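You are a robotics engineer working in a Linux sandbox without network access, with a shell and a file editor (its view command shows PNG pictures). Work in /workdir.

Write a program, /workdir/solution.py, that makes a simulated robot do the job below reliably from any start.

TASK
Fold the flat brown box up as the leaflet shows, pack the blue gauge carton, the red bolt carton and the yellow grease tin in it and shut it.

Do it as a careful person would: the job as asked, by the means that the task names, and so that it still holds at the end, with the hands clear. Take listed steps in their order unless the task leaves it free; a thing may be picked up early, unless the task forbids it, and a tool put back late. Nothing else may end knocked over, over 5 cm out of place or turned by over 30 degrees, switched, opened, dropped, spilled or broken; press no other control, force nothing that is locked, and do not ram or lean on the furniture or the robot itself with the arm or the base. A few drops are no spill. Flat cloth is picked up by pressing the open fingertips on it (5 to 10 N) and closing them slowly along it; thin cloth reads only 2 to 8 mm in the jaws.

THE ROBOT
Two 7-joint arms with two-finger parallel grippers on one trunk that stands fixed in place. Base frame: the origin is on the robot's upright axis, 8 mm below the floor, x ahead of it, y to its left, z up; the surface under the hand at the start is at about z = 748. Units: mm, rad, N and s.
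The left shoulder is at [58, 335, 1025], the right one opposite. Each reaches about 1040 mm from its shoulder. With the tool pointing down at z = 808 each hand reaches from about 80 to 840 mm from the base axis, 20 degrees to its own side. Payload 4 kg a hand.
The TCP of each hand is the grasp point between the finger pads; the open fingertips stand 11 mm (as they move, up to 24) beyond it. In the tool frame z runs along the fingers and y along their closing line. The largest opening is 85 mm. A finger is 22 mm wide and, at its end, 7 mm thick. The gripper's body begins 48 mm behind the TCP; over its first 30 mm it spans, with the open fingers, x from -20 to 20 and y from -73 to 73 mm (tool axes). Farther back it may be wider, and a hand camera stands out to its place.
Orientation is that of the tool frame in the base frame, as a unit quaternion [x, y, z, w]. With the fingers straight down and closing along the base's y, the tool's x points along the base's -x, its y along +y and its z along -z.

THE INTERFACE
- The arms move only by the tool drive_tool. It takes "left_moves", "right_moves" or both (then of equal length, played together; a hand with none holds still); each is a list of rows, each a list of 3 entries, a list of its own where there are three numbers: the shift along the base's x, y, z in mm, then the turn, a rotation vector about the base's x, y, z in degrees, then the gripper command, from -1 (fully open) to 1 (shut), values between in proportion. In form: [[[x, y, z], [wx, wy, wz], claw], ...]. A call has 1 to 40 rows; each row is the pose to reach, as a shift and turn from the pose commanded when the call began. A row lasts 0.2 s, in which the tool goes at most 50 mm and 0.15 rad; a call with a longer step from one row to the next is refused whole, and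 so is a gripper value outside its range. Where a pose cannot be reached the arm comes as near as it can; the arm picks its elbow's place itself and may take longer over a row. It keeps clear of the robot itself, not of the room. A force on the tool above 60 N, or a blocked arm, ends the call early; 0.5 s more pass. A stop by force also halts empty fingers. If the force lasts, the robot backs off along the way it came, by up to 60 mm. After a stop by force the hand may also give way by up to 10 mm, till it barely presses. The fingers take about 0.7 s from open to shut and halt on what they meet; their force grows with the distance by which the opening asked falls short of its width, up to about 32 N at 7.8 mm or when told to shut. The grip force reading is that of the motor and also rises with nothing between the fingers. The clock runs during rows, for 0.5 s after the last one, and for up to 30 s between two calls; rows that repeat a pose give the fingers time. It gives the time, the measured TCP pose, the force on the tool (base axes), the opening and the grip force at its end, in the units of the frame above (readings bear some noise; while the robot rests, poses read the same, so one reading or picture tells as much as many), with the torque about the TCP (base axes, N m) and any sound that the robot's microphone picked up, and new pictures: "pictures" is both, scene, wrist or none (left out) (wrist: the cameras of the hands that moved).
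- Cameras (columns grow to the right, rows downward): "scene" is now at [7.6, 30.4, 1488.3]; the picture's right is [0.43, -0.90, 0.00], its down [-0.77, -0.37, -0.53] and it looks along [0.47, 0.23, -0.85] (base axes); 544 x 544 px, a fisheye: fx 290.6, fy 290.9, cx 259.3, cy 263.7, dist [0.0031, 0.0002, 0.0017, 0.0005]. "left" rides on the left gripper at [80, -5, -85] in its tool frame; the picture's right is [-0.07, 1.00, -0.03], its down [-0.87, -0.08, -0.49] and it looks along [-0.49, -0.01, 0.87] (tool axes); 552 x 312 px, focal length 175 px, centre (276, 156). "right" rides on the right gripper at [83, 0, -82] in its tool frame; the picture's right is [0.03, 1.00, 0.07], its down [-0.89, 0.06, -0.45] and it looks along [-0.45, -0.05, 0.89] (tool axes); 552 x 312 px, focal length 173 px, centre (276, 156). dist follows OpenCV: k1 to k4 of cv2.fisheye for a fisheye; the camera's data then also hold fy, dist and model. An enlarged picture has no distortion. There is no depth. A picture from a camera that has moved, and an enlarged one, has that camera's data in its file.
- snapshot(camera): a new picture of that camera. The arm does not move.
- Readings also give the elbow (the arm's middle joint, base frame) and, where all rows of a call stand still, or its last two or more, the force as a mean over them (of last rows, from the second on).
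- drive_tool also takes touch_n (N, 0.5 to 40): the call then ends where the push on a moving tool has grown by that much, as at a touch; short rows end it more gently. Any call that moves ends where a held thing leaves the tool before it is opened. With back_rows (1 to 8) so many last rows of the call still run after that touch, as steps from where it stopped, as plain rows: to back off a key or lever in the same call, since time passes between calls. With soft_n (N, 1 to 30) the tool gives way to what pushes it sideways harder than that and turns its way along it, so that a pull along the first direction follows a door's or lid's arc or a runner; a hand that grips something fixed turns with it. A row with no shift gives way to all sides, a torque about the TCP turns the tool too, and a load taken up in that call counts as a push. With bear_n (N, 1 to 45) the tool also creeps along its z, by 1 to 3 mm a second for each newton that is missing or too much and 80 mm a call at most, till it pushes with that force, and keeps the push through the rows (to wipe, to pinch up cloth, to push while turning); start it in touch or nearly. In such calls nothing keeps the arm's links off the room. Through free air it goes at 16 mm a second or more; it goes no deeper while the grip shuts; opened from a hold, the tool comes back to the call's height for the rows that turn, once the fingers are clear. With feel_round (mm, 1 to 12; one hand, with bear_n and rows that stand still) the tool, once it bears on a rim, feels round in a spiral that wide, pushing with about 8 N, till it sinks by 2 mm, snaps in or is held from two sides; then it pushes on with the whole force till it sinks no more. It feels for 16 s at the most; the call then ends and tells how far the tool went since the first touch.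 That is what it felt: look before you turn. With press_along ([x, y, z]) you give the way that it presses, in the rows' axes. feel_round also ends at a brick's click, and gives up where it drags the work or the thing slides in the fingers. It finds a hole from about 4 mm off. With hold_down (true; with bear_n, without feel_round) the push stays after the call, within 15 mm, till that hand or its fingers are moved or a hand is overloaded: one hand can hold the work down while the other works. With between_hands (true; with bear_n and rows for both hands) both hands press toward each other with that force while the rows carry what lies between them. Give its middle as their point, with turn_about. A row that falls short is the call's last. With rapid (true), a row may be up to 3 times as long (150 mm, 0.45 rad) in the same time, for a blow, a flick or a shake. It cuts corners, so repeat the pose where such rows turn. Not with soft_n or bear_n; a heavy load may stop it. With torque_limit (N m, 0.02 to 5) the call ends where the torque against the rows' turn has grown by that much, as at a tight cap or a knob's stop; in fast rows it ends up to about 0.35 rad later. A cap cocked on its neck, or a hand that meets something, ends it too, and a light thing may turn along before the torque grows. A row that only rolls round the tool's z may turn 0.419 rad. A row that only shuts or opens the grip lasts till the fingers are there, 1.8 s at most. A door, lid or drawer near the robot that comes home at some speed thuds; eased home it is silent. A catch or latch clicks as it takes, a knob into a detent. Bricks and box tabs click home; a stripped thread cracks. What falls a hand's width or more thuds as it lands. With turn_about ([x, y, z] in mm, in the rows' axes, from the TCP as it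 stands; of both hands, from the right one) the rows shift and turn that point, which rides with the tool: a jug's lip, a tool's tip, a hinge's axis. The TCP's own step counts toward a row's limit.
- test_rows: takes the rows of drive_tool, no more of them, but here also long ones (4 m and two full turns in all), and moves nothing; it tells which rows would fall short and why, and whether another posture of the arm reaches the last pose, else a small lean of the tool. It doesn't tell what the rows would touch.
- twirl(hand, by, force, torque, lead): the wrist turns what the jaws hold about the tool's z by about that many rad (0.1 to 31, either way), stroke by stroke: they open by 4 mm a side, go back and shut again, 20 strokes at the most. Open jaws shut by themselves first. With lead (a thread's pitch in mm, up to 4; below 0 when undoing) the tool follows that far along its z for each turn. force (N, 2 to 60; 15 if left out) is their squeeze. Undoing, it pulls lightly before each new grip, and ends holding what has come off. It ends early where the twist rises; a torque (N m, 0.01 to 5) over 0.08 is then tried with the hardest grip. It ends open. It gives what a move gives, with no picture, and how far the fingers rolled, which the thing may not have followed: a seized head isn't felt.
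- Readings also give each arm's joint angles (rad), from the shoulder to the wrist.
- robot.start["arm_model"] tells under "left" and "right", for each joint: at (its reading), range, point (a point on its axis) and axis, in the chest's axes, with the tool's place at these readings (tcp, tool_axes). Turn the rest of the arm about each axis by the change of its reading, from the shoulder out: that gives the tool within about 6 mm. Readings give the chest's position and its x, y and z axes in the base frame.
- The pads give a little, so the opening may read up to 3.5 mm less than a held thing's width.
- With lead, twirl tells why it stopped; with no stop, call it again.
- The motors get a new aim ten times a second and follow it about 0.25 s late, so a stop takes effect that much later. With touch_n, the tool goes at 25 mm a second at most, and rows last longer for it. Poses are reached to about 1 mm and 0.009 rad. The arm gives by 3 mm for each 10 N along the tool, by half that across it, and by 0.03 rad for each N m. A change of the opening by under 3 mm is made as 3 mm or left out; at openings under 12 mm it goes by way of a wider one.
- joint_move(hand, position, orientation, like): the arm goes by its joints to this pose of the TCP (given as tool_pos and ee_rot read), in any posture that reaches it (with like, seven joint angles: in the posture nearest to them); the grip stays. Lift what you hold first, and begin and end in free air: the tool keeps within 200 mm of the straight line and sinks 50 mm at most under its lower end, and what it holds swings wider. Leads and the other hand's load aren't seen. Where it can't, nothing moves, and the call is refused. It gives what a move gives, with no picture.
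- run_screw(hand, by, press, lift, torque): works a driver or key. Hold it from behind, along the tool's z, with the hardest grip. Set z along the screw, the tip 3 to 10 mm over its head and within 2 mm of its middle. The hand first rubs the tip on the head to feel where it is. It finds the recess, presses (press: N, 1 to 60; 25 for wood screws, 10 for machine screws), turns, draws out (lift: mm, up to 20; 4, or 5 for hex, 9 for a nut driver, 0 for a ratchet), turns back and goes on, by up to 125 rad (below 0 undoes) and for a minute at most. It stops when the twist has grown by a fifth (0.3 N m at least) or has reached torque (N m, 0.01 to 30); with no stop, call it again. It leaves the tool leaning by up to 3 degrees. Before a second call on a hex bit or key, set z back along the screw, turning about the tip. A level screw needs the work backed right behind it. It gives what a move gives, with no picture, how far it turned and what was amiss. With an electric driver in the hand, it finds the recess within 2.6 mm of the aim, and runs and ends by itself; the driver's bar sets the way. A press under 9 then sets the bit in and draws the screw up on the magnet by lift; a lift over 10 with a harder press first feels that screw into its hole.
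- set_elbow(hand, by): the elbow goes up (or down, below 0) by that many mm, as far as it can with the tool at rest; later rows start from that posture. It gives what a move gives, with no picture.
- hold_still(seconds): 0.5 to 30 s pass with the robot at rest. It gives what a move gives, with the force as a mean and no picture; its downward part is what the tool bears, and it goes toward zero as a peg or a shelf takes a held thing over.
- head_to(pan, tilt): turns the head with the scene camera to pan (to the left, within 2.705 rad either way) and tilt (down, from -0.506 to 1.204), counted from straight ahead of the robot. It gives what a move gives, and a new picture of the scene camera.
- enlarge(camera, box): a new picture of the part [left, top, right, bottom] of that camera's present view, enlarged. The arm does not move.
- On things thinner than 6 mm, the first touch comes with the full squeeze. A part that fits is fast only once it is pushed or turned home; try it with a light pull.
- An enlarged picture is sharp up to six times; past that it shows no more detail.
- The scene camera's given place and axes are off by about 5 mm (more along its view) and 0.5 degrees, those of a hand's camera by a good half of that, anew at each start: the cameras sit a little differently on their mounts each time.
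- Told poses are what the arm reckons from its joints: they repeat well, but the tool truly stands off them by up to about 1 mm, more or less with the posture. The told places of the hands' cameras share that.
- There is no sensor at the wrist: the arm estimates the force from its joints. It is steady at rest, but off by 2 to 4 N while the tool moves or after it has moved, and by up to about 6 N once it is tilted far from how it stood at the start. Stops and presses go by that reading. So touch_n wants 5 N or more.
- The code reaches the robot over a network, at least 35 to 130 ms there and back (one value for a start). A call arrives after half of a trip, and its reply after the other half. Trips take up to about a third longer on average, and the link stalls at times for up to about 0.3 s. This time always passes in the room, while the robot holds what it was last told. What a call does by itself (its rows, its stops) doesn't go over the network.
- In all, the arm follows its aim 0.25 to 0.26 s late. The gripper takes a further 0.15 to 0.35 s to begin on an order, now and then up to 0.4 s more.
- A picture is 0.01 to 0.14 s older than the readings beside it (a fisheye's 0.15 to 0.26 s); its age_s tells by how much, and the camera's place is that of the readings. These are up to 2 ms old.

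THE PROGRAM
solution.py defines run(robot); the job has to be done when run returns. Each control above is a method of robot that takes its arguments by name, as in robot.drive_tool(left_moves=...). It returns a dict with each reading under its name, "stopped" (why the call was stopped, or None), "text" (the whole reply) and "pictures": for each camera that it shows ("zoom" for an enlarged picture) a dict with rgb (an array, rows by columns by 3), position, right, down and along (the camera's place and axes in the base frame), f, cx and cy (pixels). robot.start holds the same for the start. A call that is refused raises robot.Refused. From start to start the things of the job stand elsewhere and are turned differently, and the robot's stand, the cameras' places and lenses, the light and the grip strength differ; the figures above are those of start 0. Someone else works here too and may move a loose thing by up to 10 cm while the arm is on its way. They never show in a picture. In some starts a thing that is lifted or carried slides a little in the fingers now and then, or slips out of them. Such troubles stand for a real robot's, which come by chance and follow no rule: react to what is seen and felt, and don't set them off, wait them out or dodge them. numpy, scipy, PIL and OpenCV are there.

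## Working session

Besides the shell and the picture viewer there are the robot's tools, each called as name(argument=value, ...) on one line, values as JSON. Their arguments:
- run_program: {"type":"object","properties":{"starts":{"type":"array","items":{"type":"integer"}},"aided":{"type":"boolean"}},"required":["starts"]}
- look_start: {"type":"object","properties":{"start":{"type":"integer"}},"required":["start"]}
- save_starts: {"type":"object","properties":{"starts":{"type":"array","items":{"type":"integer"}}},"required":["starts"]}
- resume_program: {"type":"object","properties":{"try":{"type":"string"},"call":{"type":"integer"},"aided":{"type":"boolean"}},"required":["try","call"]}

Start 0 reads:
clock: 0.0
left_tool_pos: [495.6, 223.4, 1006.3]
left_ee_rot: [0.0, 1.0, 0.0, 0.0]
left_ft_force: [0.0, -0.1, -0.1]
left_moment: [0.0, 0.01, -0.01]
left_gripper_width: 85.2
left_gripper_force: 0.0
left_joint angles: [-0.367, 0.545, -0.979, 1.51, 0.459, 1.332, 2.487]
left_elbow: [255.9, 414.0, 1386.8]
right_tool_pos: [430.0, -164.0, 1086.0]
right_ee_rot: [0.0, 1.0, 0.0, 0.0]
right_ft_force: [-0.1, 0.0, 0.0]
right_moment: [0.01, -0.03, 0.0]
right_gripper_width: 85.2
right_gripper_force: 0.0
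right_joint angles: [-0.094, 0.293, -0.7, 1.456, 0.188, 1.461, 2.536]
right_elbow: [177.0, -347.9, 1429.1]
chest position: [0.2, 0.1, 1024.8]
chest axes: [[1.0, 0.0001, 0.0], [-0.0001, 1.0, 0.0], [0.0, 0.0, 1.0]]
head pan, tilt: [0.447, 1.018]
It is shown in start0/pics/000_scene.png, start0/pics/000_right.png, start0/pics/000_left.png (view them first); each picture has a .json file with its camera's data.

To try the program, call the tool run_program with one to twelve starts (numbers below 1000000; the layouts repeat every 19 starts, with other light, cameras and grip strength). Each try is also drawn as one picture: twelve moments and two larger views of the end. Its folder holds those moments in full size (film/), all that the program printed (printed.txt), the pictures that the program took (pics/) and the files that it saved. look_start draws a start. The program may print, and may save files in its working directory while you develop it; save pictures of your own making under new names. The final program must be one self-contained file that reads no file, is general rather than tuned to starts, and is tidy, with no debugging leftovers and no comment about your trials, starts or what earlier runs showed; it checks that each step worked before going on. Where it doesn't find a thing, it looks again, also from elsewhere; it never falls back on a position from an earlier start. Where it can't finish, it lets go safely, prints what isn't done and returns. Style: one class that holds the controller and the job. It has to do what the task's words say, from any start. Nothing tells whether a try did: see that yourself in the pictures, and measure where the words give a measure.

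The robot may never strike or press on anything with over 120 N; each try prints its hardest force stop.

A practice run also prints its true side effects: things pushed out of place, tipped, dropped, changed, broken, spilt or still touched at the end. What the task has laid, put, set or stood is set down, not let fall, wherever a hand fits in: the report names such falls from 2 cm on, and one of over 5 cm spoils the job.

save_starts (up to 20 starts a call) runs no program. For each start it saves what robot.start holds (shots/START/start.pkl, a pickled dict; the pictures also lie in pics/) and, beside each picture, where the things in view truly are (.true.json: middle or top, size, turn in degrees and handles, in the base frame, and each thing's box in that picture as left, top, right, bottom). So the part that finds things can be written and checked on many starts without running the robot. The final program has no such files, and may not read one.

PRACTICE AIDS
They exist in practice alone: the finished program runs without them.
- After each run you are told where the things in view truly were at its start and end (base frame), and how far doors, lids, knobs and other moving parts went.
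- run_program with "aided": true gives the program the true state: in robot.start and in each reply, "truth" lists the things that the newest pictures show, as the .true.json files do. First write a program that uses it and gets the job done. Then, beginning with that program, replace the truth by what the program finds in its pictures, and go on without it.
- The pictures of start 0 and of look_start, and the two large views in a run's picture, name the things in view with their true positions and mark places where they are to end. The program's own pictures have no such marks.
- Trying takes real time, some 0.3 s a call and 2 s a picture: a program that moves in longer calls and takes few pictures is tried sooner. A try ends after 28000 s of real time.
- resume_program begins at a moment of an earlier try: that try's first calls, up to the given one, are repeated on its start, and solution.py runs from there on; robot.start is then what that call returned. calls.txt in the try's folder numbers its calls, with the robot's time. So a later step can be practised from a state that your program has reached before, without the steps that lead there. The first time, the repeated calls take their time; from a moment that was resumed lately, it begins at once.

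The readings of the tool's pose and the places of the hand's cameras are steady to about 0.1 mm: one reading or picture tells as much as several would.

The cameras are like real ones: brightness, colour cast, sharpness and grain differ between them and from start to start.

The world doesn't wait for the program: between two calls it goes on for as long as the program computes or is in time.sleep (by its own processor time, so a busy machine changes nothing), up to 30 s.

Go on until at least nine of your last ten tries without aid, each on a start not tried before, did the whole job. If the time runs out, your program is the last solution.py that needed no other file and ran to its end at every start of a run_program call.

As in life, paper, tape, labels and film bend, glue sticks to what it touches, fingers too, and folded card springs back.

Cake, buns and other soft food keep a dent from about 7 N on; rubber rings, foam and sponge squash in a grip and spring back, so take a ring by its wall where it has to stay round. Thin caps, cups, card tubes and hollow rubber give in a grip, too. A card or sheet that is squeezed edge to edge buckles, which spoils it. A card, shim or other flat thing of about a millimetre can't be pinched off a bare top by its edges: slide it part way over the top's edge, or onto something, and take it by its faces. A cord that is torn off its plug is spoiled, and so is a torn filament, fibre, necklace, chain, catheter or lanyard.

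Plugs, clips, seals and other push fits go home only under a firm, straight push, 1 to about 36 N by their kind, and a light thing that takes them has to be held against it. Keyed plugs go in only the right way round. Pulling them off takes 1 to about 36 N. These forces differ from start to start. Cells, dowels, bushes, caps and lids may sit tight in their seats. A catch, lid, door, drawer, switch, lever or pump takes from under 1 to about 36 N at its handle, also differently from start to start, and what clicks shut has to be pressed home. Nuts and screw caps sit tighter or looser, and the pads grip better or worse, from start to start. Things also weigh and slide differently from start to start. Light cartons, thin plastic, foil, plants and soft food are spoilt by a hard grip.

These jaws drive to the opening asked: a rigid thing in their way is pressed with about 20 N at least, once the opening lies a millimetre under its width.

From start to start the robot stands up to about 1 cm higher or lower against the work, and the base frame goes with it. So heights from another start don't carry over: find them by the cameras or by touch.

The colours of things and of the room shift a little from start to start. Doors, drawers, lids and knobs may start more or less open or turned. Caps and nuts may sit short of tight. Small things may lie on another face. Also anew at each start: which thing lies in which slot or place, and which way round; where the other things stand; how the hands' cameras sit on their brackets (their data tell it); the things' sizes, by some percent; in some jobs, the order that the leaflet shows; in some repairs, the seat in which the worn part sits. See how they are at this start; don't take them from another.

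```bash
cd /workdir && ls -laR . | head -50 && cat start0/pics/*.json; nproc; free -g; python3 -V
```

```text
.:
total 16
drwxr-xr-x  4 agent agent 4096 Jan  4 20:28 .
drwxr-xr-x 22 root  root  4096 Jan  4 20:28 ..
drwxr-xr-x  2 agent agent 4096 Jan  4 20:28 pics
drwxr-xr-x  3 agent agent 4096 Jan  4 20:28 start0

./pics:
total 8
drwxr-xr-x 2 agent agent 4096 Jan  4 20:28 .
drwxr-xr-x 4 agent agent 4096 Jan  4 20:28 ..

./start0:
total 12
drwxr-xr-x 3 agent agent 4096 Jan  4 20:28 .
drwxr-xr-x 4 agent agent 4096 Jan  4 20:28 ..
drwxr-xr-x 2 agent agent 4096 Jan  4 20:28 pics

./start0/pics:
total 952
drwxr-xr-x 2 agent agent   4096 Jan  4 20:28 .
drwxr-xr-x 3 agent agent   4096 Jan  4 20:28 ..
-rw-r--r-- 1 agent agent    197 Jan  1  1970 000_left.json
-rw-r--r-- 1 agent agent 275838 Jan  1  1970 000_left.png
-rw-r--r-- 1 agent agent    199 Jan  1  1970 000_right.json
-rw-r--r-- 1 agent agent 280041 Jan  1  1970 000_right.png
-rw-r--r-- 1 agent agent    267 Jan  1  1970 000_scene.json
-rw-r--r-- 1 agent agent 389708 Jan  1  1970 000_scene.png
{"position": [414.7, 217.9, 1092.0], "right": [0.0727, 0.9968, 0.0313], "down": [0.8702, -0.0788, 0.4862], "along": [0.4872, -0.0081, -0.8733], "f": 175.2, "cx": 276.0, "cy": 156.0, "age_s": 0.092}{"position": [347.2, -165.0, 1168.8], "right": [-0.0348, 0.9967, -0.0735], "down": [0.8901, 0.0643, 0.4511], "along": [0.4543, -0.0498, -0.8894], "f": 172.8, "cx": 276.0, "cy": 156.0, "age_s": 0.098}{"position": [7.6, 30.4, 1488.3], "right": [0.4314, -0.9021, 0.0], "down": [-0.7677, -0.3672, -0.5252], "along": [0.4738, 0.2266, -0.851], "f": 290.6, "cx": 259.3, "cy": 263.7, "fy": 290.9, "dist": [0.0031, 0.0002, 0.0017, 0.0005], "model": "fisheye", "age_s": 0.204}2
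               total        used        free      shared  buff/cache   available
Mem:               3           0           3           0           0           3
Swap:              0           0           0
Python 3.13.15
```

View /workdir/start0/pics/000_scene.png

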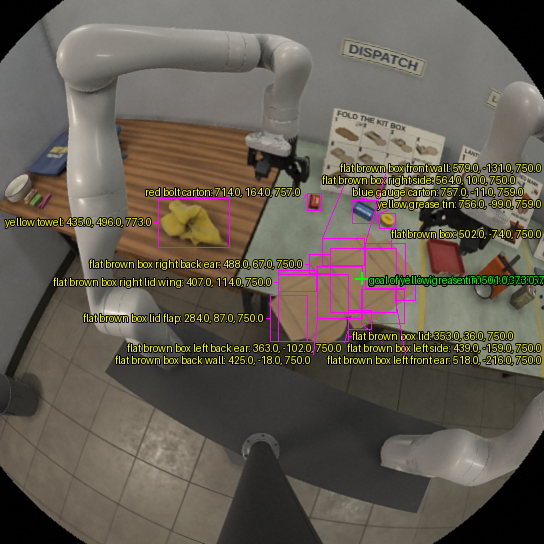

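View /workdir/start0/pics/000_left.png

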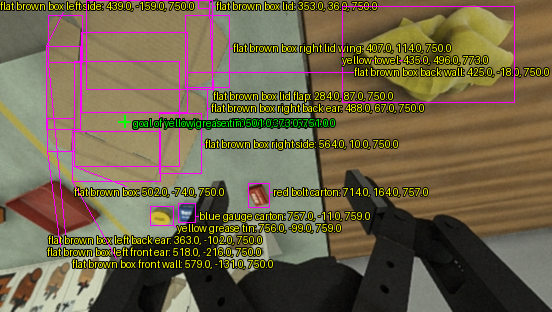

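View /workdir/start0/pics/000_right.png

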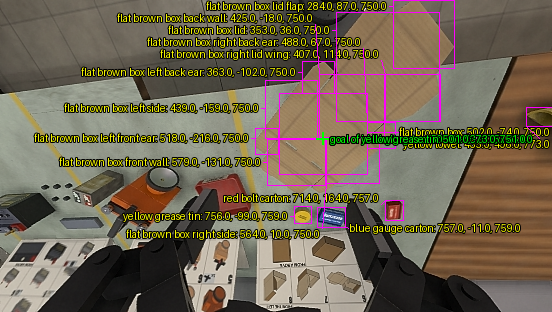

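save_starts(starts=[0,1,2,3,4,5,6,7,8,9,10,11,12,13,14,15,16,17,18,19])

```text
shots/0: start.pkl, pics/000_scene.true.json, pics/000_right.true.json, pics/000_left.true.json
shots/1: start.pkl, pics/000_scene.true.json, pics/000_right.true.json, pics/000_left.true.json
shots/2: start.pkl, pics/000_scene.true.json, pics/000_right.true.json, pics/000_left.true.json
shots/3: start.pkl, pics/000_scene.true.json, pics/000_right.true.json, pics/000_left.true.json
shots/4: start.pkl, pics/000_scene.true.json, pics/000_right.true.json, pics/000_left.true.json
shots/5: start.pkl, pics/000_scene.true.json, pics/000_right.true.json, pics/000_left.true.json
shots/6: start.pkl, pics/000_scene.true.json, pics/000_right.true.json, pics/000_left.true.json
shots/7: start.pkl, pics/000_scene.true.json, pics/000_right.true.json, pics/000_left.true.json
shots/8: start.pkl, pics/000_scene.true.json, pics/000_right.true.json, pics/000_left.true.json
shots/9: start.pkl, pics/000_scene.true.json, pics/000_right.true.json, pics/000_left.true.json
shots/10: start.pkl, pics/000_scene.true.json, pics/000_right.true.json, pics/000_left.true.json
shots/11: start.pkl, pics/000_scene.true.json, pics/000_right.true.json, pics/000_left.true.json
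shots/12: start.pkl, pics/000_scene.true.json, pics/000_right.true.json, pics/000_left.true.json
shots/13: start.pkl, pics/000_scene.true.json, pics/000_right.true.json, pics/000_left.true.json
shots/14: start.pkl, pics/000_scene.true.json, pics/000_right.true.json, pics/000_left.true.json
shots/15: start.pkl, pics/000_scene.true.json, pics/000_right.true.json, pics/000_left.true.json
shots/16: start.pkl, pics/000_scene.true.json, pics/000_right.true.json, pics/000_left.true.json
shots/17: start.pkl, pics/000_scene.true.json, pics/000_right.true.json, pics/000_left.true.json
shots/18: start.pkl, pics/000_scene.true.json, pics/000_right.true.json, pics/000_left.true.json
shots/19: start.pkl, pics/000_scene.true.json, pics/000_right.true.json, pics/000_left.true.json
```

```bash
cd /workdir && cat > solution.py <<'EOF'
import pickle
def run(robot):
    s = robot.start
    print(s.keys())
    print(s['text'])
    print(s['arm_model'])
    print(s.get('truth'))
    r = robot.enlarge(camera='scene', box=[320,100,450,230])
    print(r['text'])
    r = robot.enlarge(camera='scene', box=[325,105,390,170])
    r = robot.enlarge(camera='scene', box=[380,120,445,185])
    r = robot.enlarge(camera='scene', box=[255,195,425,365])
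    r = robot.enlarge(camera='right', box=[240,0,470,200])
    r = robot.head_to(pan=0.0, tilt=0.75)
    print(r['text'])
    print({k:v for k,v in r.items() if k not in('pictures','text')})
EOF
```

```text
(no output)
```

run_program(starts=[0], aided=true)

```text
start 0: the program ran to its end; ended at 2 s after 6 calls; force stops 0; side effects: none; picture: runs/002_start0/film.png
truly, at the start (base frame, mm): flat brown box middle [502.0, -74.0, 750.0], turned 54.0 degrees; blue gauge carton middle [757.0, -11.0, 759.0], turned 79.0 degrees; flat brown box inside top [501.0, -73.0, 751.0], turned 54.0 degrees; red bolt carton middle [714.0, 164.0, 757.0], turned -166.0 degrees; yellow grease tin middle [756.0, -99.0, 759.0], turned -109.0 degrees; flat brown box right lid wing middle [407.0, 114.0, 750.0], turned to 0.0 degrees (shut 90.0, open 0.0); flat brown box right back ear middle [488.0, 67.0, 750.0], turned to 0.0 degrees (shut 90.0, open 0.0); flat brown box left side middle [439.0, -159.0, 750.0], turned to 0.0 degrees (shut 90.0, open 0.0); flat brown box right side middle [564.0, 10.0, 750.0], turned to -0.0 degrees (shut 90.0, open 0.0); flat brown box lid middle [353.0, 36.0, 750.0], turned to -0.0 degrees (shut 90.0, open 0.0); flat brown box left back ear middle [363.0, -102.0, 750.0], turned to 0.0 degrees (shut 90.0, open 0.0); flat brown box left front ear middle [518.0, -216.0, 750.0], turned to -0.0 degrees (shut 90.0, open 0.0); flat brown box back wall middle [425.0, -18.0, 750.0], turned to -0.0 degrees (shut 90.0, open 0.0); flat brown box lid flap middle [284.0, 87.0, 750.0], turned to -0.0 degrees (shut 90.0, open 0.0); yellow towel middle [435.0, 496.0, 773.0], its own corners [[457.0, 509.0, 751.0], [495.0, 569.0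, 765.0], [479.0, 565.0, 807.0], [421.0, 341.0, 757.0]], 23% lying open; flat brown box front wall middle [579.0, -131.0, 750.0], turned to -0.0 degrees (shut 90.0, open 0.0)
truly, at the end (base frame, mm): flat brown box middle [502.0, -74.0, 750.0], turned 54.0 degrees; blue gauge carton middle [757.0, -11.0, 759.0], turned 79.0 degrees; flat brown box inside top [501.0, -73.0, 751.0], turned 54.0 degrees; red bolt carton middle [714.0, 164.0, 757.0], turned -166.0 degrees; yellow grease tin middle [756.0, -99.0, 759.0], turned -109.0 degrees; flat brown box right lid wing middle [407.0, 114.0, 750.0], turned to 0.0 degrees (shut 90.0, open 0.0); flat brown box right back ear middle [488.0, 67.0, 750.0], turned to 0.0 degrees (shut 90.0, open 0.0); flat brown box left side middle [439.0, -159.0, 750.0], turned to 0.0 degrees (shut 90.0, open 0.0); flat brown box right side middle [564.0, 10.0, 750.0], turned to -0.0 degrees (shut 90.0, open 0.0); flat brown box lid middle [353.0, 36.0, 750.0], turned to -0.0 degrees (shut 90.0, open 0.0); flat brown box left back ear middle [363.0, -102.0, 750.0], turned to 0.0 degrees (shut 90.0, open 0.0); flat brown box left front ear middle [518.0, -216.0, 750.0], turned to -0.0 degrees (shut 90.0, open 0.0); flat brown box back wall middle [425.0, -18.0, 750.0], turned to -0.0 degrees (shut 90.0, open 0.0); flat brown box lid flap middle [284.0, 87.0, 750.0], turned to -0.0 degrees (shut 90.0, open 0.0); yellow towel middle [435.0, 496.0, 773.0], its own corners [[457.0, 509.0, 751.0], [495.0, 569.0, 765.0], [479.0, 565.0, 807.0], [421.0, 341.0, 757.0]], 23% lying open; flat brown box front wall middle [579.0, -131.0, 750.0], turned to -0.0 degrees (shut 90.0, open 0.0)
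truly, parts that move: flat brown box right lid wing turns from 90 (shut) to 0 (open) degrees: 0 at the start, 0 to 0 on the way, 0 at the end; flat brown box right back ear turns from 90 (shut) to 0 (open) degrees: 0 at the start, 0 to 0 on the way, 0 at the end; flat brown box left side turns from 90 (shut) to 0 (open) degrees: 0 at the start, 0 to 0 on the way, 0 at the end; flat brown box right side turns from 90 (shut) to 0 (open) degrees: -0 at the start, -0 to -0 on the way, -0 at the end; flat brown box lid turns from 90 (shut) to 0 (open) degrees: -0 at the start, -0 to -0 on the way, -0 at the end; flat brown box left back ear turns from 90 (shut) to 0 (open) degrees: 0 at the start, 0 to 0 on the way, 0 at the end; flat brown box left front ear turns from 90 (shut) to 0 (open) degrees: -0 at the start, -0 to -0 on the way, -0 at the end; flat brown box back wall turns from 90 (shut) to 0 (open) degrees: -0 at the start, -0 to -0 on the way, -0 at the end
llow grease tin', 'centre': [756.0, -99.0, 759.0], 'size': [50.0, 50.0, 21.0], 'yaw': -109.0, 'tilt': 0, 'foot_top_z': [748.0, 769.0]}, {'name': 'flat brown box right lid wing', 'centre': [407.0, 114.0, 750.0], 'handles': [[406.0, 131.0, 750.0]], 'moves': 'turns', 'axis': [0.8, -0.59, 0.0], 'pivot': [398.0, 98.0, 750.0], 'now': 0.0, 'shut_open': [90.0, 0.0]}, {'name': 'flat brown box right back ear', 'centre': [488.0, 67.0, 750.0], 'handles': [[469.0, 75.0, 750.0]], 'moves': 'turns', 'axis': [0.59, 0.8, 0.0], 'pivot': [510.0, 51.0, 750.0], 'now': 0.0, 'shut_open': [90.0, 0.0]}, {'name': 'flat brown box left side', 'centre': [439.0, -159.0, 750.0], 'moves': 'turns', 'axis': [-0.8, 0.59, 0.0], 'pivot': [453.0, -140.0, 750.0], 'now': 0.0, 'shut_open': [90.0, 0.0]}, {'name': 'flat brown box right side', 'centre':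 [564.0, 10.0, 750.0], 'moves': 'turns', 'axis': [0.8, -0.59, 0.0], 'pivot': [550.0, -9.0, 750.0], 'now': -0.0, 'shut_open': [90.0, 0.0]}, {'name': 'flat brown box lid', 'centre': [353.0, 36.0, 750.0], 'moves': 'turns', 'axis': [0.59, 0.8, 0.0], 'pivot': [406.0, -4.0, 750.0], 'now': -0.0, 'shut_open': [90.0, 0.0]}, {'name': 'flat brown box left back ear', 'centre': [363.0, -102.0, 750.0], 'handles': [[353.0, -83.0, 750.0]], 'moves': 'turns', 'axis': [0.59, 0.8, 0.0], 'pivot': [384.0, -119.0, 750.0], 'now': 0.0, 'shut_open': [90.0, 0.0]}, {'name': 'flat brown box left front ear', 'centre': [518.0, -216.0, 750.0], 'handles': [[542.0, -222.0, 750.0]], 'moves': 'turns', 'axis': [-0.59, -0.8, 0.0], 'pivot': [494.0, -200.0, 750.0], 'now': -0.0, 'shut_open': [90.0, 0.0]}, {'name': 'flat brown box back wall', 'centre': [425.0, -18.0, 750.0], 'moves': 'turns', 'axis': [0.59, 0.8, 0.0], 'pivot': [444.0, -32.0, 750.0], 'now': -0.0, 'shut_open': [90.0, 0.0]}, {'name': 'flat brown box lid flap', 'centre': [284.0, 87.0, 750.0], 'handles': [[274.0, 94.0, 750.0]], 'moves': 'turns', 'axis': [0.59, 0.8, 0.0], 'pivot': [299.0, 75.0, 750.0], 'now': -0.0, 'shut_open': [90.0, 0.0]}, {'name': 'yellow towel', 'centre': [435.0, 496.0, 773.0], 'corners': [[412.0, 350.0, 769.0], [421.0, 341.0, 757.0], [501.0, 560.0, 758.0], [405.0, 596.0, 767.0]], 'top_z': 821.0, 'own_corners': [[457.0, 509.0, 751.0], [495.0, 569.0, 765.0], [479.0, 565.0, 807.0], [421.0, 341.0, 757.0]], 'lies_open': 0.23}, {'name': 'flat brown box front wall', 'centre': [579.0, -131.0, 750.0], 'moves': 'turns', 'axis': [-0.59, -0.8, 0.0], 'pivot': [559.0, -117.0, 750.0], 'now': -0.0, 'shut_open': [90.0, 0.0]}]}
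```

```bash
cd /workdir && ls -R runs/002_start0; cat runs/002_start0/printed.txt | cut -c1-6000; cat runs/002_start0/calls.txt; cat shots/0/pics/000_scene.true.json
```

```text
runs/002_start0:
calls.txt
film
film.png
pics
printed.txt
solution.py

runs/002_start0/film:
00_0s.png
01_0s.png
02_0s.png
03_2s.png
04_2s.png
05_2s.png
06_2s.png
07_2s.png
08_2s.png
09_2s.png
10_2s.png
11_2s.png

runs/002_start0/pics:
000_left.json
000_left.png
000_right.json
000_right.png
000_scene.json
000_scene.png
001_zoom.json
001_zoom.png
002_zoom.json
002_zoom.png
003_zoom.json
003_zoom.png
004_zoom.json
004_zoom.png
005_zoom.json
005_zoom.png
006_scene.json
006_scene.png
dict_keys(['stopped', 'text', 'clock', 'left_tool_pos', 'left_ee_rot', 'left_ft_force', 'left_moment', 'left_gripper_width', 'left_gripper_force', 'left_joint angles', 'left_elbow', 'right_tool_pos', 'right_ee_rot', 'right_ft_force', 'right_moment', 'right_gripper_width', 'right_gripper_force', 'right_joint angles', 'right_elbow', 'chest position', 'chest axes', 'head pan, tilt', 'truth', 'pictures', 'arm_model'])
clock: 0.0
left_tool_pos: [495.6, 223.4, 1006.3]
left_ee_rot: [0.0, 1.0, 0.0, 0.0]
left_ft_force: [0.0, -0.1, -0.1]
left_moment: [0.0, 0.01, -0.01]
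left_gripper_width: 85.2
left_gripper_force: 0.0
left_joint angles: [-0.367, 0.545, -0.979, 1.51, 0.459, 1.332, 2.487]
left_elbow: [255.9, 414.0, 1386.8]
right_tool_pos: [430.0, -164.0, 1086.0]
right_ee_rot: [0.0, 1.0, 0.0, 0.0]
right_ft_force: [-0.1, 0.0, 0.0]
right_moment: [0.01, -0.03, 0.0]
right_gripper_width: 85.2
right_gripper_force: 0.0
right_joint angles: [-0.094, 0.293, -0.7, 1.456, 0.188, 1.461, 2.536]
right_elbow: [177.0, -347.9, 1429.1]
chest position: [0.2, 0.1, 1024.8]
chest axes: [[1.0, 0.0001, 0.0], [-0.0001, 1.0, 0.0], [0.0, 0.0, 1.0]]
head pan, tilt: [0.447, 1.018]
{'left': {'at': [-0.36652, 0.54437, -0.97861, 1.51023, 0.45867, 1.33221, 2.48744], 'range': [[-3.05433, 3.05433], [-2.19911, 2.19911], [-3.05433, 3.05433], [0.03491, 2.53073], [-3.05433, 3.05433], [-2.04204, 2.04204], [-3.05433, 3.05433]], 'point': [[60.0, 330.0, -128.4], [58.1, 335.0, 0.0], [157.5, 380.0, 180.0], [256.3, 414.1, 362.7], [414.0, 286.0, 316.1], [495.6, 223.2, 291.0], [495.5, 223.2, 123.6]], 'axis': [[0.0, 0.0, -1.0], [-0.3584, 0.9336, 0.0], [0.4835, 0.1856, 0.8555], [0.4626, 0.7755, -0.4297], [0.7711, -0.5911, -0.2367], [0.6085, 0.7935, 0.0006], [0.0001, 0.0007, -1.0]], 'slides': [False, False, False, False, False, False, False], 'tcp': [495.5, 223.3, -18.5], 'tool_axes': [[-1.0, 0.0001, -0.0001], [0.0001, 1.0, 0.0007], [0.0001, 0.0007, -1.0]]}, 'right': {'at': [-0.09425, 0.29391, -0.70075, 1.45508, 0.1885, 1.46102, 2.53596], 'range': [[-3.05433, 3.05433], [-2.19911, 2.19911], [-3.05433, 3.05433], [0.03491, 2.53073], [-3.05433, 3.05433], [-2.04204, 2.04204], [-3.05433, 3.05433]], 'point': [[60.0, -330.0, -128.4], [59.5, -335.4, 0.0], [119.6, -347.4, 201.4], [176.8, -347.9, 403.9], [343.6, -224.7, 382.3], [430.1, -164.6, 370.7], [430.0, -164.4, 203.2]], 'axis': [[0.0, 0.0, 1.0],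 [0.0941, 0.9956, 0.0], [-0.2885, 0.0273, -0.9571], [-0.5424, 0.8191, 0.1868], [-0.8171, -0.5661, 0.1094], [-0.5695, 0.822, 0.0005], [0.0002, -0.0005, 1.0]], 'slides': [False, False, False, False, False, False, False], 'tcp': [429.9, -164.3, 61.2], 'tool_axes': [[-1.0, -0.0002, 0.0002], [-0.0002, 1.0, 0.0005], [-0.0002, 0.0005, -1.0]]}}
[{'name': 'flat brown box', 'centre': [502.0, -74.0, 750.0], 'size': [163.0, 143.0, 3.0], 'yaw': 54.0, 'tilt': 0, 'foot_top_z': [748.0, 751.0]}, {'name': 'blue gauge carton', 'centre': [757.0, -11.0, 759.0], 'size': [74.0, 48.0, 21.0], 'yaw': 79.0, 'tilt': 0, 'foot_top_z': [748.0, 770.0]}, {'name': 'flat brown box inside', 'top': [501.0, -73.0, 751.0], 'size': [136.0, 106.0], 'yaw': 54.0}, {'name': 'red bolt carton', 'centre': [714.0, 164.0, 757.0], 'size': [56.0, 37.0, 18.0], 'yaw': -166.0, 'tilt': 0, 'foot_top_z': [748.0, 766.0]}, {'name': 'yellow grease tin', 'centre': [756.0, -99.0, 759.0], 'size': [50.0, 50.0, 21.0], 'yaw': -109.0, 'tilt': 0, 'foot_top_z': [748.0, 769.0]}, {'name': 'flat brown box right lid wing', 'centre': [407.0, 114.0, 750.0], 'handles': [[406.0, 131.0, 750.0]], 'moves': 'turns', 'axis': [0.8, -0.59, 0.0], 'pivot': [398.0, 98.0, 750.0], 'now': 0.0, 'shut_open': [90.0, 0.0]}, {'name': 'flat brown box right back ear', 'centre': [488.0, 67.0, 750.0], 'handles': [[469.0, 75.0, 750.0]], 'moves': 'turns', 'axis': [0.59, 0.8, 0.0], 'pivot': [510.0, 51.0, 750.0], 'now': 0.0, 'shut_open': [90.0, 0.0]}, {'name': 'flat brown box left side', 'centre': [439.0, -159.0, 750.0], 'moves': 'turns', 'axis': [-0.8, 0.59, 0.0], 'pivot': [453.0, -140.0, 750.0], 'now': 0.0, 'shut_open': [90.0, 0.0]}, {'name': 'flat brown box right side', 'centre': [564.0, 10.0, 750.0], 'moves': 'turns', 'axis': [0.8, -0.59, 0.0], 'pivot': [550.0, -9.0,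 750.0], 'now': -0.0, 'shut_open': [90.0, 0.0]}, {'name': 'flat brown box lid', 'centre': [353.0, 36.0, 750.0], 'moves': 'turns', 'axis': [0.59, 0.8, 0.0], 'pivot': [406.0, -4.0, 750.0], 'now': -0.0, 'shut_open': [90.0, 0.0]}, {'name': 'flat brown box left back ear', 'centre': [363.0, -102.0, 750.0], 'handles': [[353.0, -83.0, 750.0]], 'moves': 'turns', 'axis': [0.59, 0.8, 0.0], 'pivot': [384.0, -119.0, 750.0], 'now': 0.0, 'shut_open': [90.0, 0.0]}, {'name': 'flat brown box left front ear', 'centre': [518.0, -216.0, 750.0], 'handles': [[542.0, -222.0, 750.0]], 'moves': 'turns', 'axis': [-0.59, -0.8, 0.0], 'pivot': [494.0, -200.0, 750.0], 'now': -0.0, 'shut_open': [90.0, 0.0]}, {'name': 'flat brown box back wall', 'centre': [425.0, -18.0, 750.0], 'moves': 'turns', 'axis': [0.59, 0.8, 0.0], 'pivot': [444.0, -32.0, 750.0], 'now': -0.0, 'shut_open': [90.0, 0.0]}, {'name': 'flat brown box lid flap', 'centre': [284.0, 87.0, 750.0], 'handles': [[274.0, 94.0, 750.0]], 'moves': 'turns', 'axis': [0.59, 0.8, 0.0], 'pivot': [299.0, 75.0, 750.0], 'now': -0.0, 'shut_open': [90.0, 0.0]}, {'name': 'yellow towel', 'centre': [435.0, 496.0, 773.0], 'corners': [[412.0, 350.0, 769.0], [421.0, 341.0, 757.0], [501.0, 560.0, 758.0], [405.0, 596.0, 767.0]], 'top_z': 821.0, 'own_corners': [[457.0, 509.0, 751.0], [495.0, 569.0, 765.0], [479.0, 565.0, 807.0], [421.0, 341.0, 757.0]], 'lies_open': 0.23}, {'name': 'flat brown box front wall', 'centre': [579.0, -131.0, 750.0], 'moves': 'turns', 'axis': [-0.59, -0.8, 0.0], 'pivot': [559.0, -117.0, 750.0], 'now': -0.0, 'shut_open': [90.0, 0.0]}]
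2.79 times; it has an f, cx and cy of its own
clock: 2.1
left_tool_pos: [495.6, 223.2, 1006.3]
left_ee_rot: [0.0, 1.0, 0.0, 0.0]
left_ft_force: [0.0, -0.1, -0.1]
left_moment: [0.0, 0.02, -0.01]
left_gripper_width: 85.2
left_gripper_force: 0.1
left_joint angles: [-0.367, 0.545, -0.979, 1.51, 0.459, 1.332, 2.487]
left_elbow: [255.9, 414.0, 1386.8]
right_tool_pos: [430.0, -164.1, 1086.0]
right_ee_rot: [0.0, 1.0, 0.0, 0.0]
right_ft_force: [-0.1, 0.0, -0.1]
right_moment: [0.0, -0.01, 0.01]
right_gripper_width: 85.2
right_gripper_force: 0.0
right_joint angles: [-0.094, 0.293, -0.702, 1.456, 0.188, 1.461, 2.536]
right_elbow: [177.0, -347.9, 1429.1]
chest position: [0.2, 0.1, 1024.8]
chest axes: [[1.0, 0.0, 0.0], [0.0, 1.0, 0.0], [0.0, 0.0, 1.0]]
head pan, tilt: [0.002, 0.752]
{'stopped': None, 'clock': 2.1, 'left_tool_pos': [495.6, 223.2, 1006.3], 'left_ee_rot': [0.0, 1.0, 0.0, 0.0], 'left_ft_force': [0.0, -0.1, -0.1], 'left_moment': [0.0, 0.02, -0.01], 'left_gripper_width': 85.2, 'left_gripper_force': 0.1, 'left_joint angles': [-0.367, 0.545, -0.979, 1.51, 0.459, 1.332, 2.487], 'left_elbow': [255.9, 414.0, 1386.8], 'right_tool_pos': [430.0, -164.1, 1086.0], 'right_ee_rot': [0.0, 1.0, 0.0, 0.0], 'right_ft_force': [-0.1, 0.0, -0.1], 'right_moment': [0.0, -0.01, 0.01], 'right_gripper_width': 85.2, 'right_gripper_force': 0.0, 'right_joint angles': [-0.094, 0.293, -0.702, 1.456, 0.188, 1.461, 2.536], 'right_elbow': [177.0, -347.9, 1429.1], 'chest position': [0.2, 0.1, 1024.8], 'chest axes': [[1.0, 0.0, 0.0], [0.0, 1.0, 0.0], [0.0, 0.0, 1.0]], 'head pan, tilt': [0.002, 0.752], 'truth': [{'name': 'flat brown box', 'centre': [502.0, -74.0, 750.0], 'size': [163.0, 143.0, 3.0], 'yaw': 54.0, 'tilt': 0, 'foot_top_z': [748.0, 751.0]}, {'name': 'blue gauge carton', 'centre': [757.0, -11.0,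 759.0], 'size': [74.0, 48.0, 21.0], 'yaw': 79.0, 'tilt': 0, 'foot_top_z': [748.0, 770.0]}, {'name': 'flat brown box inside', 'top': [501.0, -73.0, 751.0], 'size': [136.0, 106.0], 'yaw': 54.0}, {'name': 'red bolt carton', 'centre': [714.0, 164.0, 757.0], 'size': [56.0, 37.0, 18.0], 'yaw': -166.0, 'tilt': 0, 'foot_top_z': [748.0, 766.0]}, {'name': 'yellow grease tin', 'centre': [756.0, -99.0, 759.0], 'size': [50.0, 50.0, 21.0], 'yaw': -109.0, 'tilt': 0, 'foot_top_z': [748.0, 769.0]}, {'name': 'flat brown box right lid wing', 'centre': [407.0, 114.0, 750.0], 'handles': [[406.0, 131.0, 750.0]], 'moves': 'turns', 'axis': [0.8, -0.59, 0.0], 'pivot': [398.0, 98.0, 750.0], 'now': 0.0, 'shut_open': [90.0, 0.0]}, {'name': 'flat brown box right back ear', 'centre': [488.0, 67.0, 750.0], 'handles': [[469.0, 75.0, 750.0]], 'moves': 'turns', 'axis': [0.59, 0.8, 0.0], 'pivot': [510.0, 51.0, 750.0], 'now': 0.0, 'shut_open': [90.0, 0.0]}, {'name': 'flat brown box left side', 'centre': [439.0, -159.0, 750.0], 'moves': 'turns', 'axis': [-0.8, 0.59, 0.0], 'pivot': [453.0, -140.0, 750.0], 'now': 0.0, 'shut_open': [90.0, 0.0]}, {'name': 'flat brown box right side', 'centre': [564.0, 10.0, 750.0], 'moves': 'turns', 'axis': [0.8, -0.59, 0.0], 'pivot': [550.0, -9.0, 750.0], 'now': -0.0, 'shut_open': [90.0, 0.0]}, {'name': 'flat brown box lid', 'centre': [353.0, 36.0, 750.0], 'moves': 'turns', 'axis': [0.59, 0.8, 0.0], 'pivot': [406.0, -4.0, 750.0], 'now': -0.0, 'shut_open': [90.0, 0.0]}, {'name': 'flat brown box left back ear', 'centre': [363.0, -102.0, 750.0], 'handles': [[353.0, -83.0, 750.0]], 'moves': 'turns', 'axis': [0.59, 0.8, 0.0], 'pivot': [384.0, -119.0, 750.0], 'now': 0.0, 'shut_open': [90.0, 0.0]}, {'name': 'flat brown box left front ear', 'centre': [518.0, -216.0, 750.0], 'handles':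 [[542.0, -222.0, 750.0]], 'moves': 'turns', 'axis': [-0.59, -0.8, 0.0], 'pivot': [494.0, -200.0, 750.0], 'now': -0.0, 'shut_open': [90.0, 0.0]}, {'name': 'flat brown box back wall', 'centre': [425.0, -18.0, 750.0], 'moves': 'turns', 'axis': [0.59, 0.8, 0.0], 'pivot': [444.0, -32.0, 750.0], 'now': -0.0, 'shut_open': [90.0, 0.0]}, {'name': 'flat brown box lid flap', 'centre': [284.0, 87.0, 750.0], 'handles': [[274.0, 94.0, 750.0]], 'moves': 'turns', 'axis': [0.59, 0.8, 0.0], 'pivot': [299.0, 75.0, 750.0], 'now': -0.0, 'shut_open': [90.0, 0.0]}, {'name': 'yellow towel', 'centre': [435.0, 496.0, 773.0], 'corners': [[412.0, 350.0, 769.0], [421.0, 341.0, 757.0], [501.0, 560.0, 758.0], [405.0, 596.0, 767.0]], 'top_z': 821.0, 'own_corners': [[457.0, 509.0, 751.0], [495.0, 569.0, 765.0], [479.0, 565.0, 807.0], [421.0, 341.0, 757.0]], 'lies_open': 0.23}, {'name': 'flat brown box front wall', 'centre': [579.0, -131.0, 750.0], 'moves': 'turns', 'axis': [-0.59, -0.8, 0.0], 'pivot': [559.0, -117.0, 750.0], 'now': -0.0, 'shut_open': [90.0, 0.0]}]}
1 0.1 s enlarge
2 0.2 s enlarge
3 0.4 s enlarge
4 0.5 s enlarge
5 0.7 s enlarge
6 2.1 s head_to
{"time_s": 0.0, "things": [{"name": "flat brown box", "centre": [502.0, -74.0, 750.0], "size": [163.0, 143.0, 3.0], "yaw": 54.0, "tilt": 0, "foot_top_z": [748.0, 751.0], "box": [330, 248, 396, 312]}, {"name": "blue gauge carton", "centre": [757.0, -11.0, 759.0], "size": [74.0, 48.0, 21.0], "yaw": 79.0, "tilt": 0, "foot_top_z": [748.0, 770.0], "box": [352, 200, 377, 223]}, {"name": "flat brown box inside", "top": [501.0, -73.0, 751.0], "size": [136.0, 106.0], "yaw": 54.0}, {"name": "red bolt carton", "centre": [714.0, 164.0, 757.0], "size": [56.0, 37.0, 18.0], "yaw": -166.0, "tilt": 0, "foot_top_z": [748.0, 766.0], "box": [307, 193, 321, 210]}, {"name":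 "yellow grease tin", "centre": [756.0, -99.0, 759.0], "size": [50.0, 50.0, 21.0], "yaw": -109.0, "tilt": 0, "foot_top_z": [748.0, 769.0], "box": [379, 213, 395, 228]}, {"name": "flat brown box right lid wing", "centre": [407.0, 114.0, 750.0], "handles": [[406.0, 131.0, 750.0]], "moves": "turns", "axis": [0.8, -0.59, 0.0], "pivot": [398.0, 98.0, 750.0], "now": 0.0, "shut_open": [90.0, 0.0], "box": [278, 270, 316, 291]}, {"name": "flat brown box right back ear", "centre": [488.0, 67.0, 750.0], "handles": [[469.0, 75.0, 750.0]], "moves": "turns", "axis": [0.59, 0.8, 0.0], "pivot": [510.0, 51.0, 750.0], "now": 0.0, "shut_open": [90.0, 0.0], "box": [309, 254, 330, 273]}, {"name": "flat brown box left side", "centre": [439.0, -159.0, 750.0], "moves": "turns", "axis": [-0.8, 0.59, 0.0], "pivot": [453.0, -140.0, 750.0], "now": 0.0, "shut_open": [90.0, 0.0], "box": [361, 289, 404, 323]}, {"name": "flat brown box right side", "centre": [564.0, 10.0, 750.0], "moves": "turns", "axis": [0.8, -0.59, 0.0], "pivot": [550.0, -9.0, 750.0], "now": -0.0, "shut_open": [90.0, 0.0], "box": [322, 238, 364, 265]}, {"name": "flat brown box lid", "centre": [353.0, 36.0, 750.0], "moves": "turns", "axis": [0.59, 0.8, 0.0], "pivot": [406.0, -4.0, 750.0], "now": -0.0, "shut_open": [90.0, 0.0], "box": [278, 274, 348, 341]}, {"name": "flat brown box left back ear", "centre": [363.0, -102.0, 750.0], "handles": [[353.0, -83.0, 750.0]], "moves": "turns", "axis": [0.59, 0.8, 0.0], "pivot": [384.0, -119.0, 750.0], "now": 0.0, "shut_open": [90.0, 0.0], "box": [348, 310, 371, 329]}, {"name": "flat brown box left front ear", "centre": [518.0, -216.0, 750.0], "handles": [[542.0, -222.0, 750.0]], "moves": "turns", "axis": [-0.59, -0.8, 0.0], "pivot": [494.0, -200.0, 750.0], "now": -0.0, "shut_open": [90.0, 0.0],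 "box": [395, 281, 415, 300]}, {"name": "flat brown box back wall", "centre": [425.0, -18.0, 750.0], "moves": "turns", "axis": [0.59, 0.8, 0.0], "pivot": [444.0, -32.0, 750.0], "now": -0.0, "shut_open": [90.0, 0.0], "box": [317, 266, 362, 318]}, {"name": "flat brown box lid flap", "centre": [284.0, 87.0, 750.0], "handles": [[274.0, 94.0, 750.0]], "moves": "turns", "axis": [0.59, 0.8, 0.0], "pivot": [299.0, 75.0, 750.0], "now": -0.0, "shut_open": [90.0, 0.0], "box": [270, 295, 307, 341]}, {"name": "yellow towel", "centre": [435.0, 496.0, 773.0], "corners": [[412.0, 350.0, 769.0], [421.0, 341.0, 757.0], [501.0, 560.0, 758.0], [405.0, 596.0, 767.0]], "top_z": 821.0, "own_corners": [[457.0, 509.0, 751.0], [495.0, 569.0, 765.0], [479.0, 565.0, 807.0], [421.0, 341.0, 757.0]], "lies_open": 0.23, "box": [158, 198, 229, 247]}, {"name": "flat brown box front wall", "centre": [579.0, -131.0, 750.0], "moves": "turns", "axis": [-0.59, -0.8, 0.0], "pivot": [559.0, -117.0, 750.0], "now": -0.0, "shut_open": [90.0, 0.0], "box": [365, 243, 405, 288]}]}
```

View /workdir/runs/002_start0/film.png

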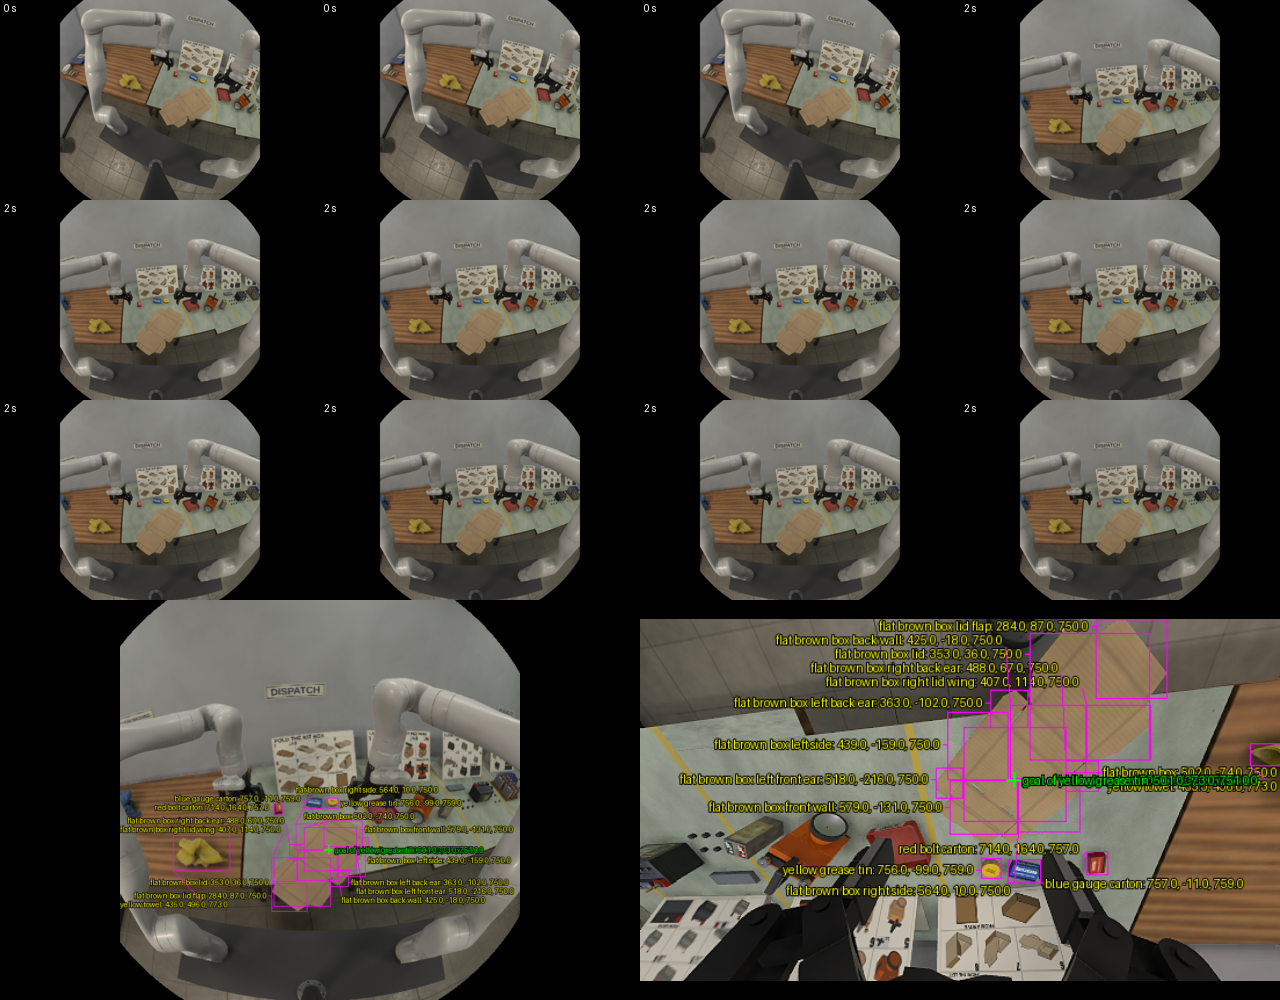

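View /workdir/runs/002_start0/pics/001_zoom.png

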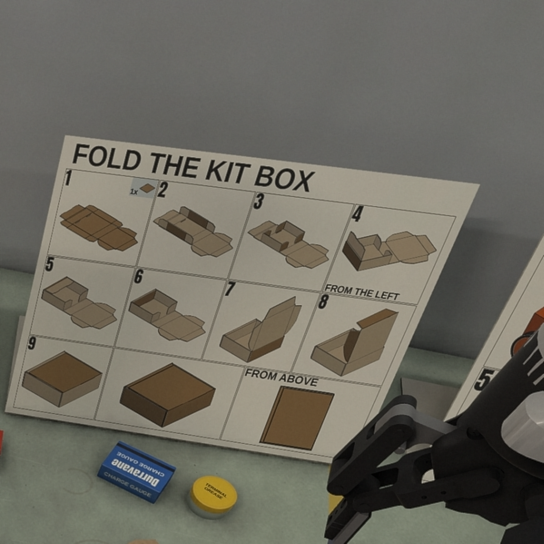

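View /workdir/runs/002_start0/pics/004_zoom.png

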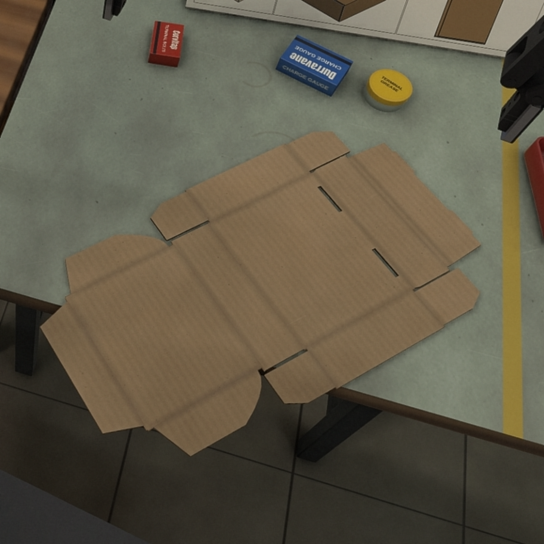

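View /workdir/runs/002_start0/pics/005_zoom.png

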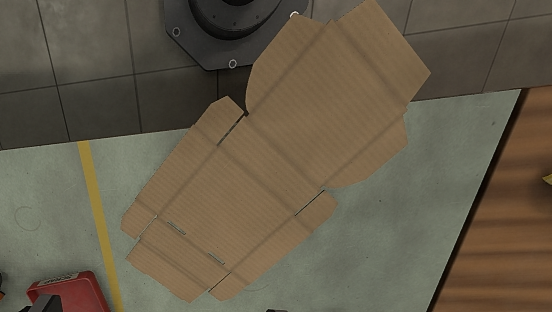

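```bash
cd /workdir && cat > solution.py <<'EOF'
import numpy as np
from scipy.spatial.transform import Rotation as R
def proj(c,p):
    d=np.array(p)-c['position']; z=d@c['along']
    return np.array([c['cx']+c['f']*(d@c['right'])/z, c['cy']+c['f']*(d@c['down'])/z])
def run(robot):
    # look at the leaflet with the right hand
    r=robot.joint_move(hand='left',position=[450,350,1000],orientation=[0,1,0,0])
    Rm=R.from_euler('y',-25,degrees=True)*R.from_quat([0,1,0,0])
    r=robot.joint_move(hand='right',position=[700,-20,960],orientation=list(Rm.as_quat()))
    r=robot.snapshot(camera='right')
    r=robot.joint_move(hand='right',position=[450,-350,1000],orientation=[0,1,0,0])
    r = robot.head_to(pan=0.0, tilt=0.62)
    c=r['pictures']['scene']
    for i in range(3):
      for j in range(3):
        x=225+j*35; y=225+i*27
        robot.enlarge(camera='scene', box=[x,y,x+45,y+45])
EOF
cat > survey.py <<'EOF'
import json,glob
from PIL import Image
ims=[]
for s in range(20):
    T={}
    for c in ('scene','left','right'):
        for t in json.load(open(f'shots/{s}/pics/000_{c}.true.json'))['things']: T[t['name']]=t
    b=T['flat brown box']
    o=lambda n:(T[n]['centre'][:2],T[n]['size'],T[n]['yaw'],T[n]['tilt']) if n in T else None
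    print(s,b['centre'],b['size'],b['yaw'],'|',*[str(o(n)).replace('.0','').replace(' ','') for n in('blue gauge carton','red bolt carton','yellow grease tin')],[n for n in T if not n.startswith('flat') and n not in('blue gauge carton','red bolt carton','yellow grease tin')])
    ims.append(Image.open(f'shots/{s}/pics/000_scene.png').resize((380,380)))
W=Image.new('RGB',(1900,1520))
for i,m in enumerate(ims): W.paste(m,(i%5*380,i//5*380))
W.save('pics/all.png')
EOF
python3 survey.py
```

```text
0 [502.0, -74.0, 750.0] [163.0, 143.0, 3.0] 54.0 | ([757,-11],[74,48,21],79,0) ([714,164],[56,37,18],-166,0) ([756,-99],[50,50,21],-109,0) ['yellow towel']
1 [441.0, 189.0, 748.0] [163.0, 143.0, 3.0] -19.0 | ([592,-16],[66,43,20],-127,0) ([546,-117],[59,39,18],85,0) ([660,103],[45,45,20],-50,0) ['red tray', 'steel knurled nut', 'lantern handle', 'lantern hood']
2 [495.0, -83.0, 743.0] [163.0, 143.0, 3.0] 42.0 | ([740,-162],[68,44,20],-89,0) ([712,-39],[54,35,20],-128,0) ([652,188],[46,46,20],-13,0) []
3 [504.0, 65.0, 735.0] [163.0, 143.0, 3.0] 28.0 | ([746,10],[65,42,20],-27,0) ([697,110],[55,36,18],8,0) ([788,279],[44,44,22],-175,0) ['yellow towel']
4 [583.0, -22.0, 732.0] [163.0, 143.0, 3.0] -9.0 | ([533,-306],[67,43,21],47,0) ([808,43],[59,39,18],78,0) ([779,-119],[43,43,20],-121,0) []
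5 [443.0, 21.0, 737.0] [163.0, 143.0, 3.0] -5.0 | ([602,150],[66,42,19],166,0) ([627,244],[55,36,20],-40,0) ([667,-22],[47,47,22],161,0) []
6 [506.0, 34.0, 749.0] [163.0, 143.0, 3.0] -4.0 | ([639,-211],[70,45,19],-26,0) ([703,180],[52,34,20],89,0) ([685,-47],[46,46,21],107,0) ['red tray']
7 [470.0, -140.0, 736.0] [163.0, 143.0, 3.0] 18.0 | ([660,12],[68,44,20],5,0) ([670,-109],[52,34,18],99,0) ([635,140],[47,47,21],-152,0) []
8 [612.0, 6.0, 747.0] [163.0, 143.0, 3.0] 21.0 | ([840,-62],[66,43,20],-73,0) ([765,169],[58,38,19],171,0) ([817,-165],[44,44,20],-171,0) ['steel knurled nut', 'lantern handle', 'red tray', 'lantern hood']
9 [459.0, -85.0, 733.0] [163.0, 143.0, 3.0] 58.0 | ([725,-19],[67,43,20],-154,0) ([752,-132],[54,35,18],-134,0) ([589,121],[49,49,19],-52,0) ['steel knurled nut']
10 [495.0, -21.0, 732.0] [163.0, 143.0, 3.0] 20.0 | ([734,43],[74,47,20],-145,0) ([710,134],[55,36,20],-64,0) ([642,334],[46,46,19],26,0) ['steel knurled nut', 'red tray']
11 [426.0, -10.0, 738.0] [163.0, 143.0, 3.0] 38.0 | ([577,170],[68,44,20],-146,0) ([661,3],[59,39,19],-50,0) ([600,-130],[47,47,22],173,0) ['steel knurled nut', 'red tray', 'lantern handle', 'lantern hood']
12 [574.0, 53.0, 751.0] [163.0, 143.0, 3.0] 10.0 | ([617,-181],[69,45,21],149,0) ([721,139],[54,35,19],22,0) ([725,-75],[46,46,20],170,0) []
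13 [634.0, 48.0, 745.0] [163.0, 143.0, 3.0] 2.0 | ([805,53],[70,45,20],90,0) ([684,-208],[58,38,19],-9,0) ([840,213],[44,44,20],11,0) ['red tray']
14 [543.0, 37.0, 739.0] [163.0, 143.0, 3.0] 10.0 | ([806,73],[68,44,19],-6,0) ([583,-221],[59,39,18],129,0) ([819,156],[49,49,21],174,0) ['red tray']
15 [424.0, 11.0, 745.0] [163.0, 143.0, 3.0] -22.0 | ([640,225],[68,43,21],-51,0) ([628,-128],[59,39,19],-57,0) ([690,77],[46,46,21],-76,0) ['red tray', 'steel knurled nut', 'lantern handle']
16 [551.0, 86.0, 751.0] [163.0, 143.0, 3.0] -7.0 | ([756,-86],[72,47,19],86,0) ([720,2],[54,35,19],-129,0) ([618,-154],[48,48,18],0,0) []
17 [477.0, -100.0, 748.0] [163.0, 143.0, 3.0] 33.0 | ([712,-52],[72,47,19],48,0) ([729,-174],[57,38,20],-26,0) ([646,97],[44,44,19],-18,0) ['red tray']
18 [449.0, 53.0, 750.0] [163.0, 143.0, 3.0] 168.0 | ([708,-129],[68,44,19],-98,0) ([651,134],[53,35,18],115,0) ([701,9],[46,46,21],143,0) []
19 [502.0, -74.0, 750.0] [163.0, 143.0, 3.0] 54.0 | ([757,-11],[74,48,21],79,0) ([714,164],[56,37,18],-166,0) ([756,-100],[50,50,21],-109,0) ['steel knurled nut', 'lantern handle']
```

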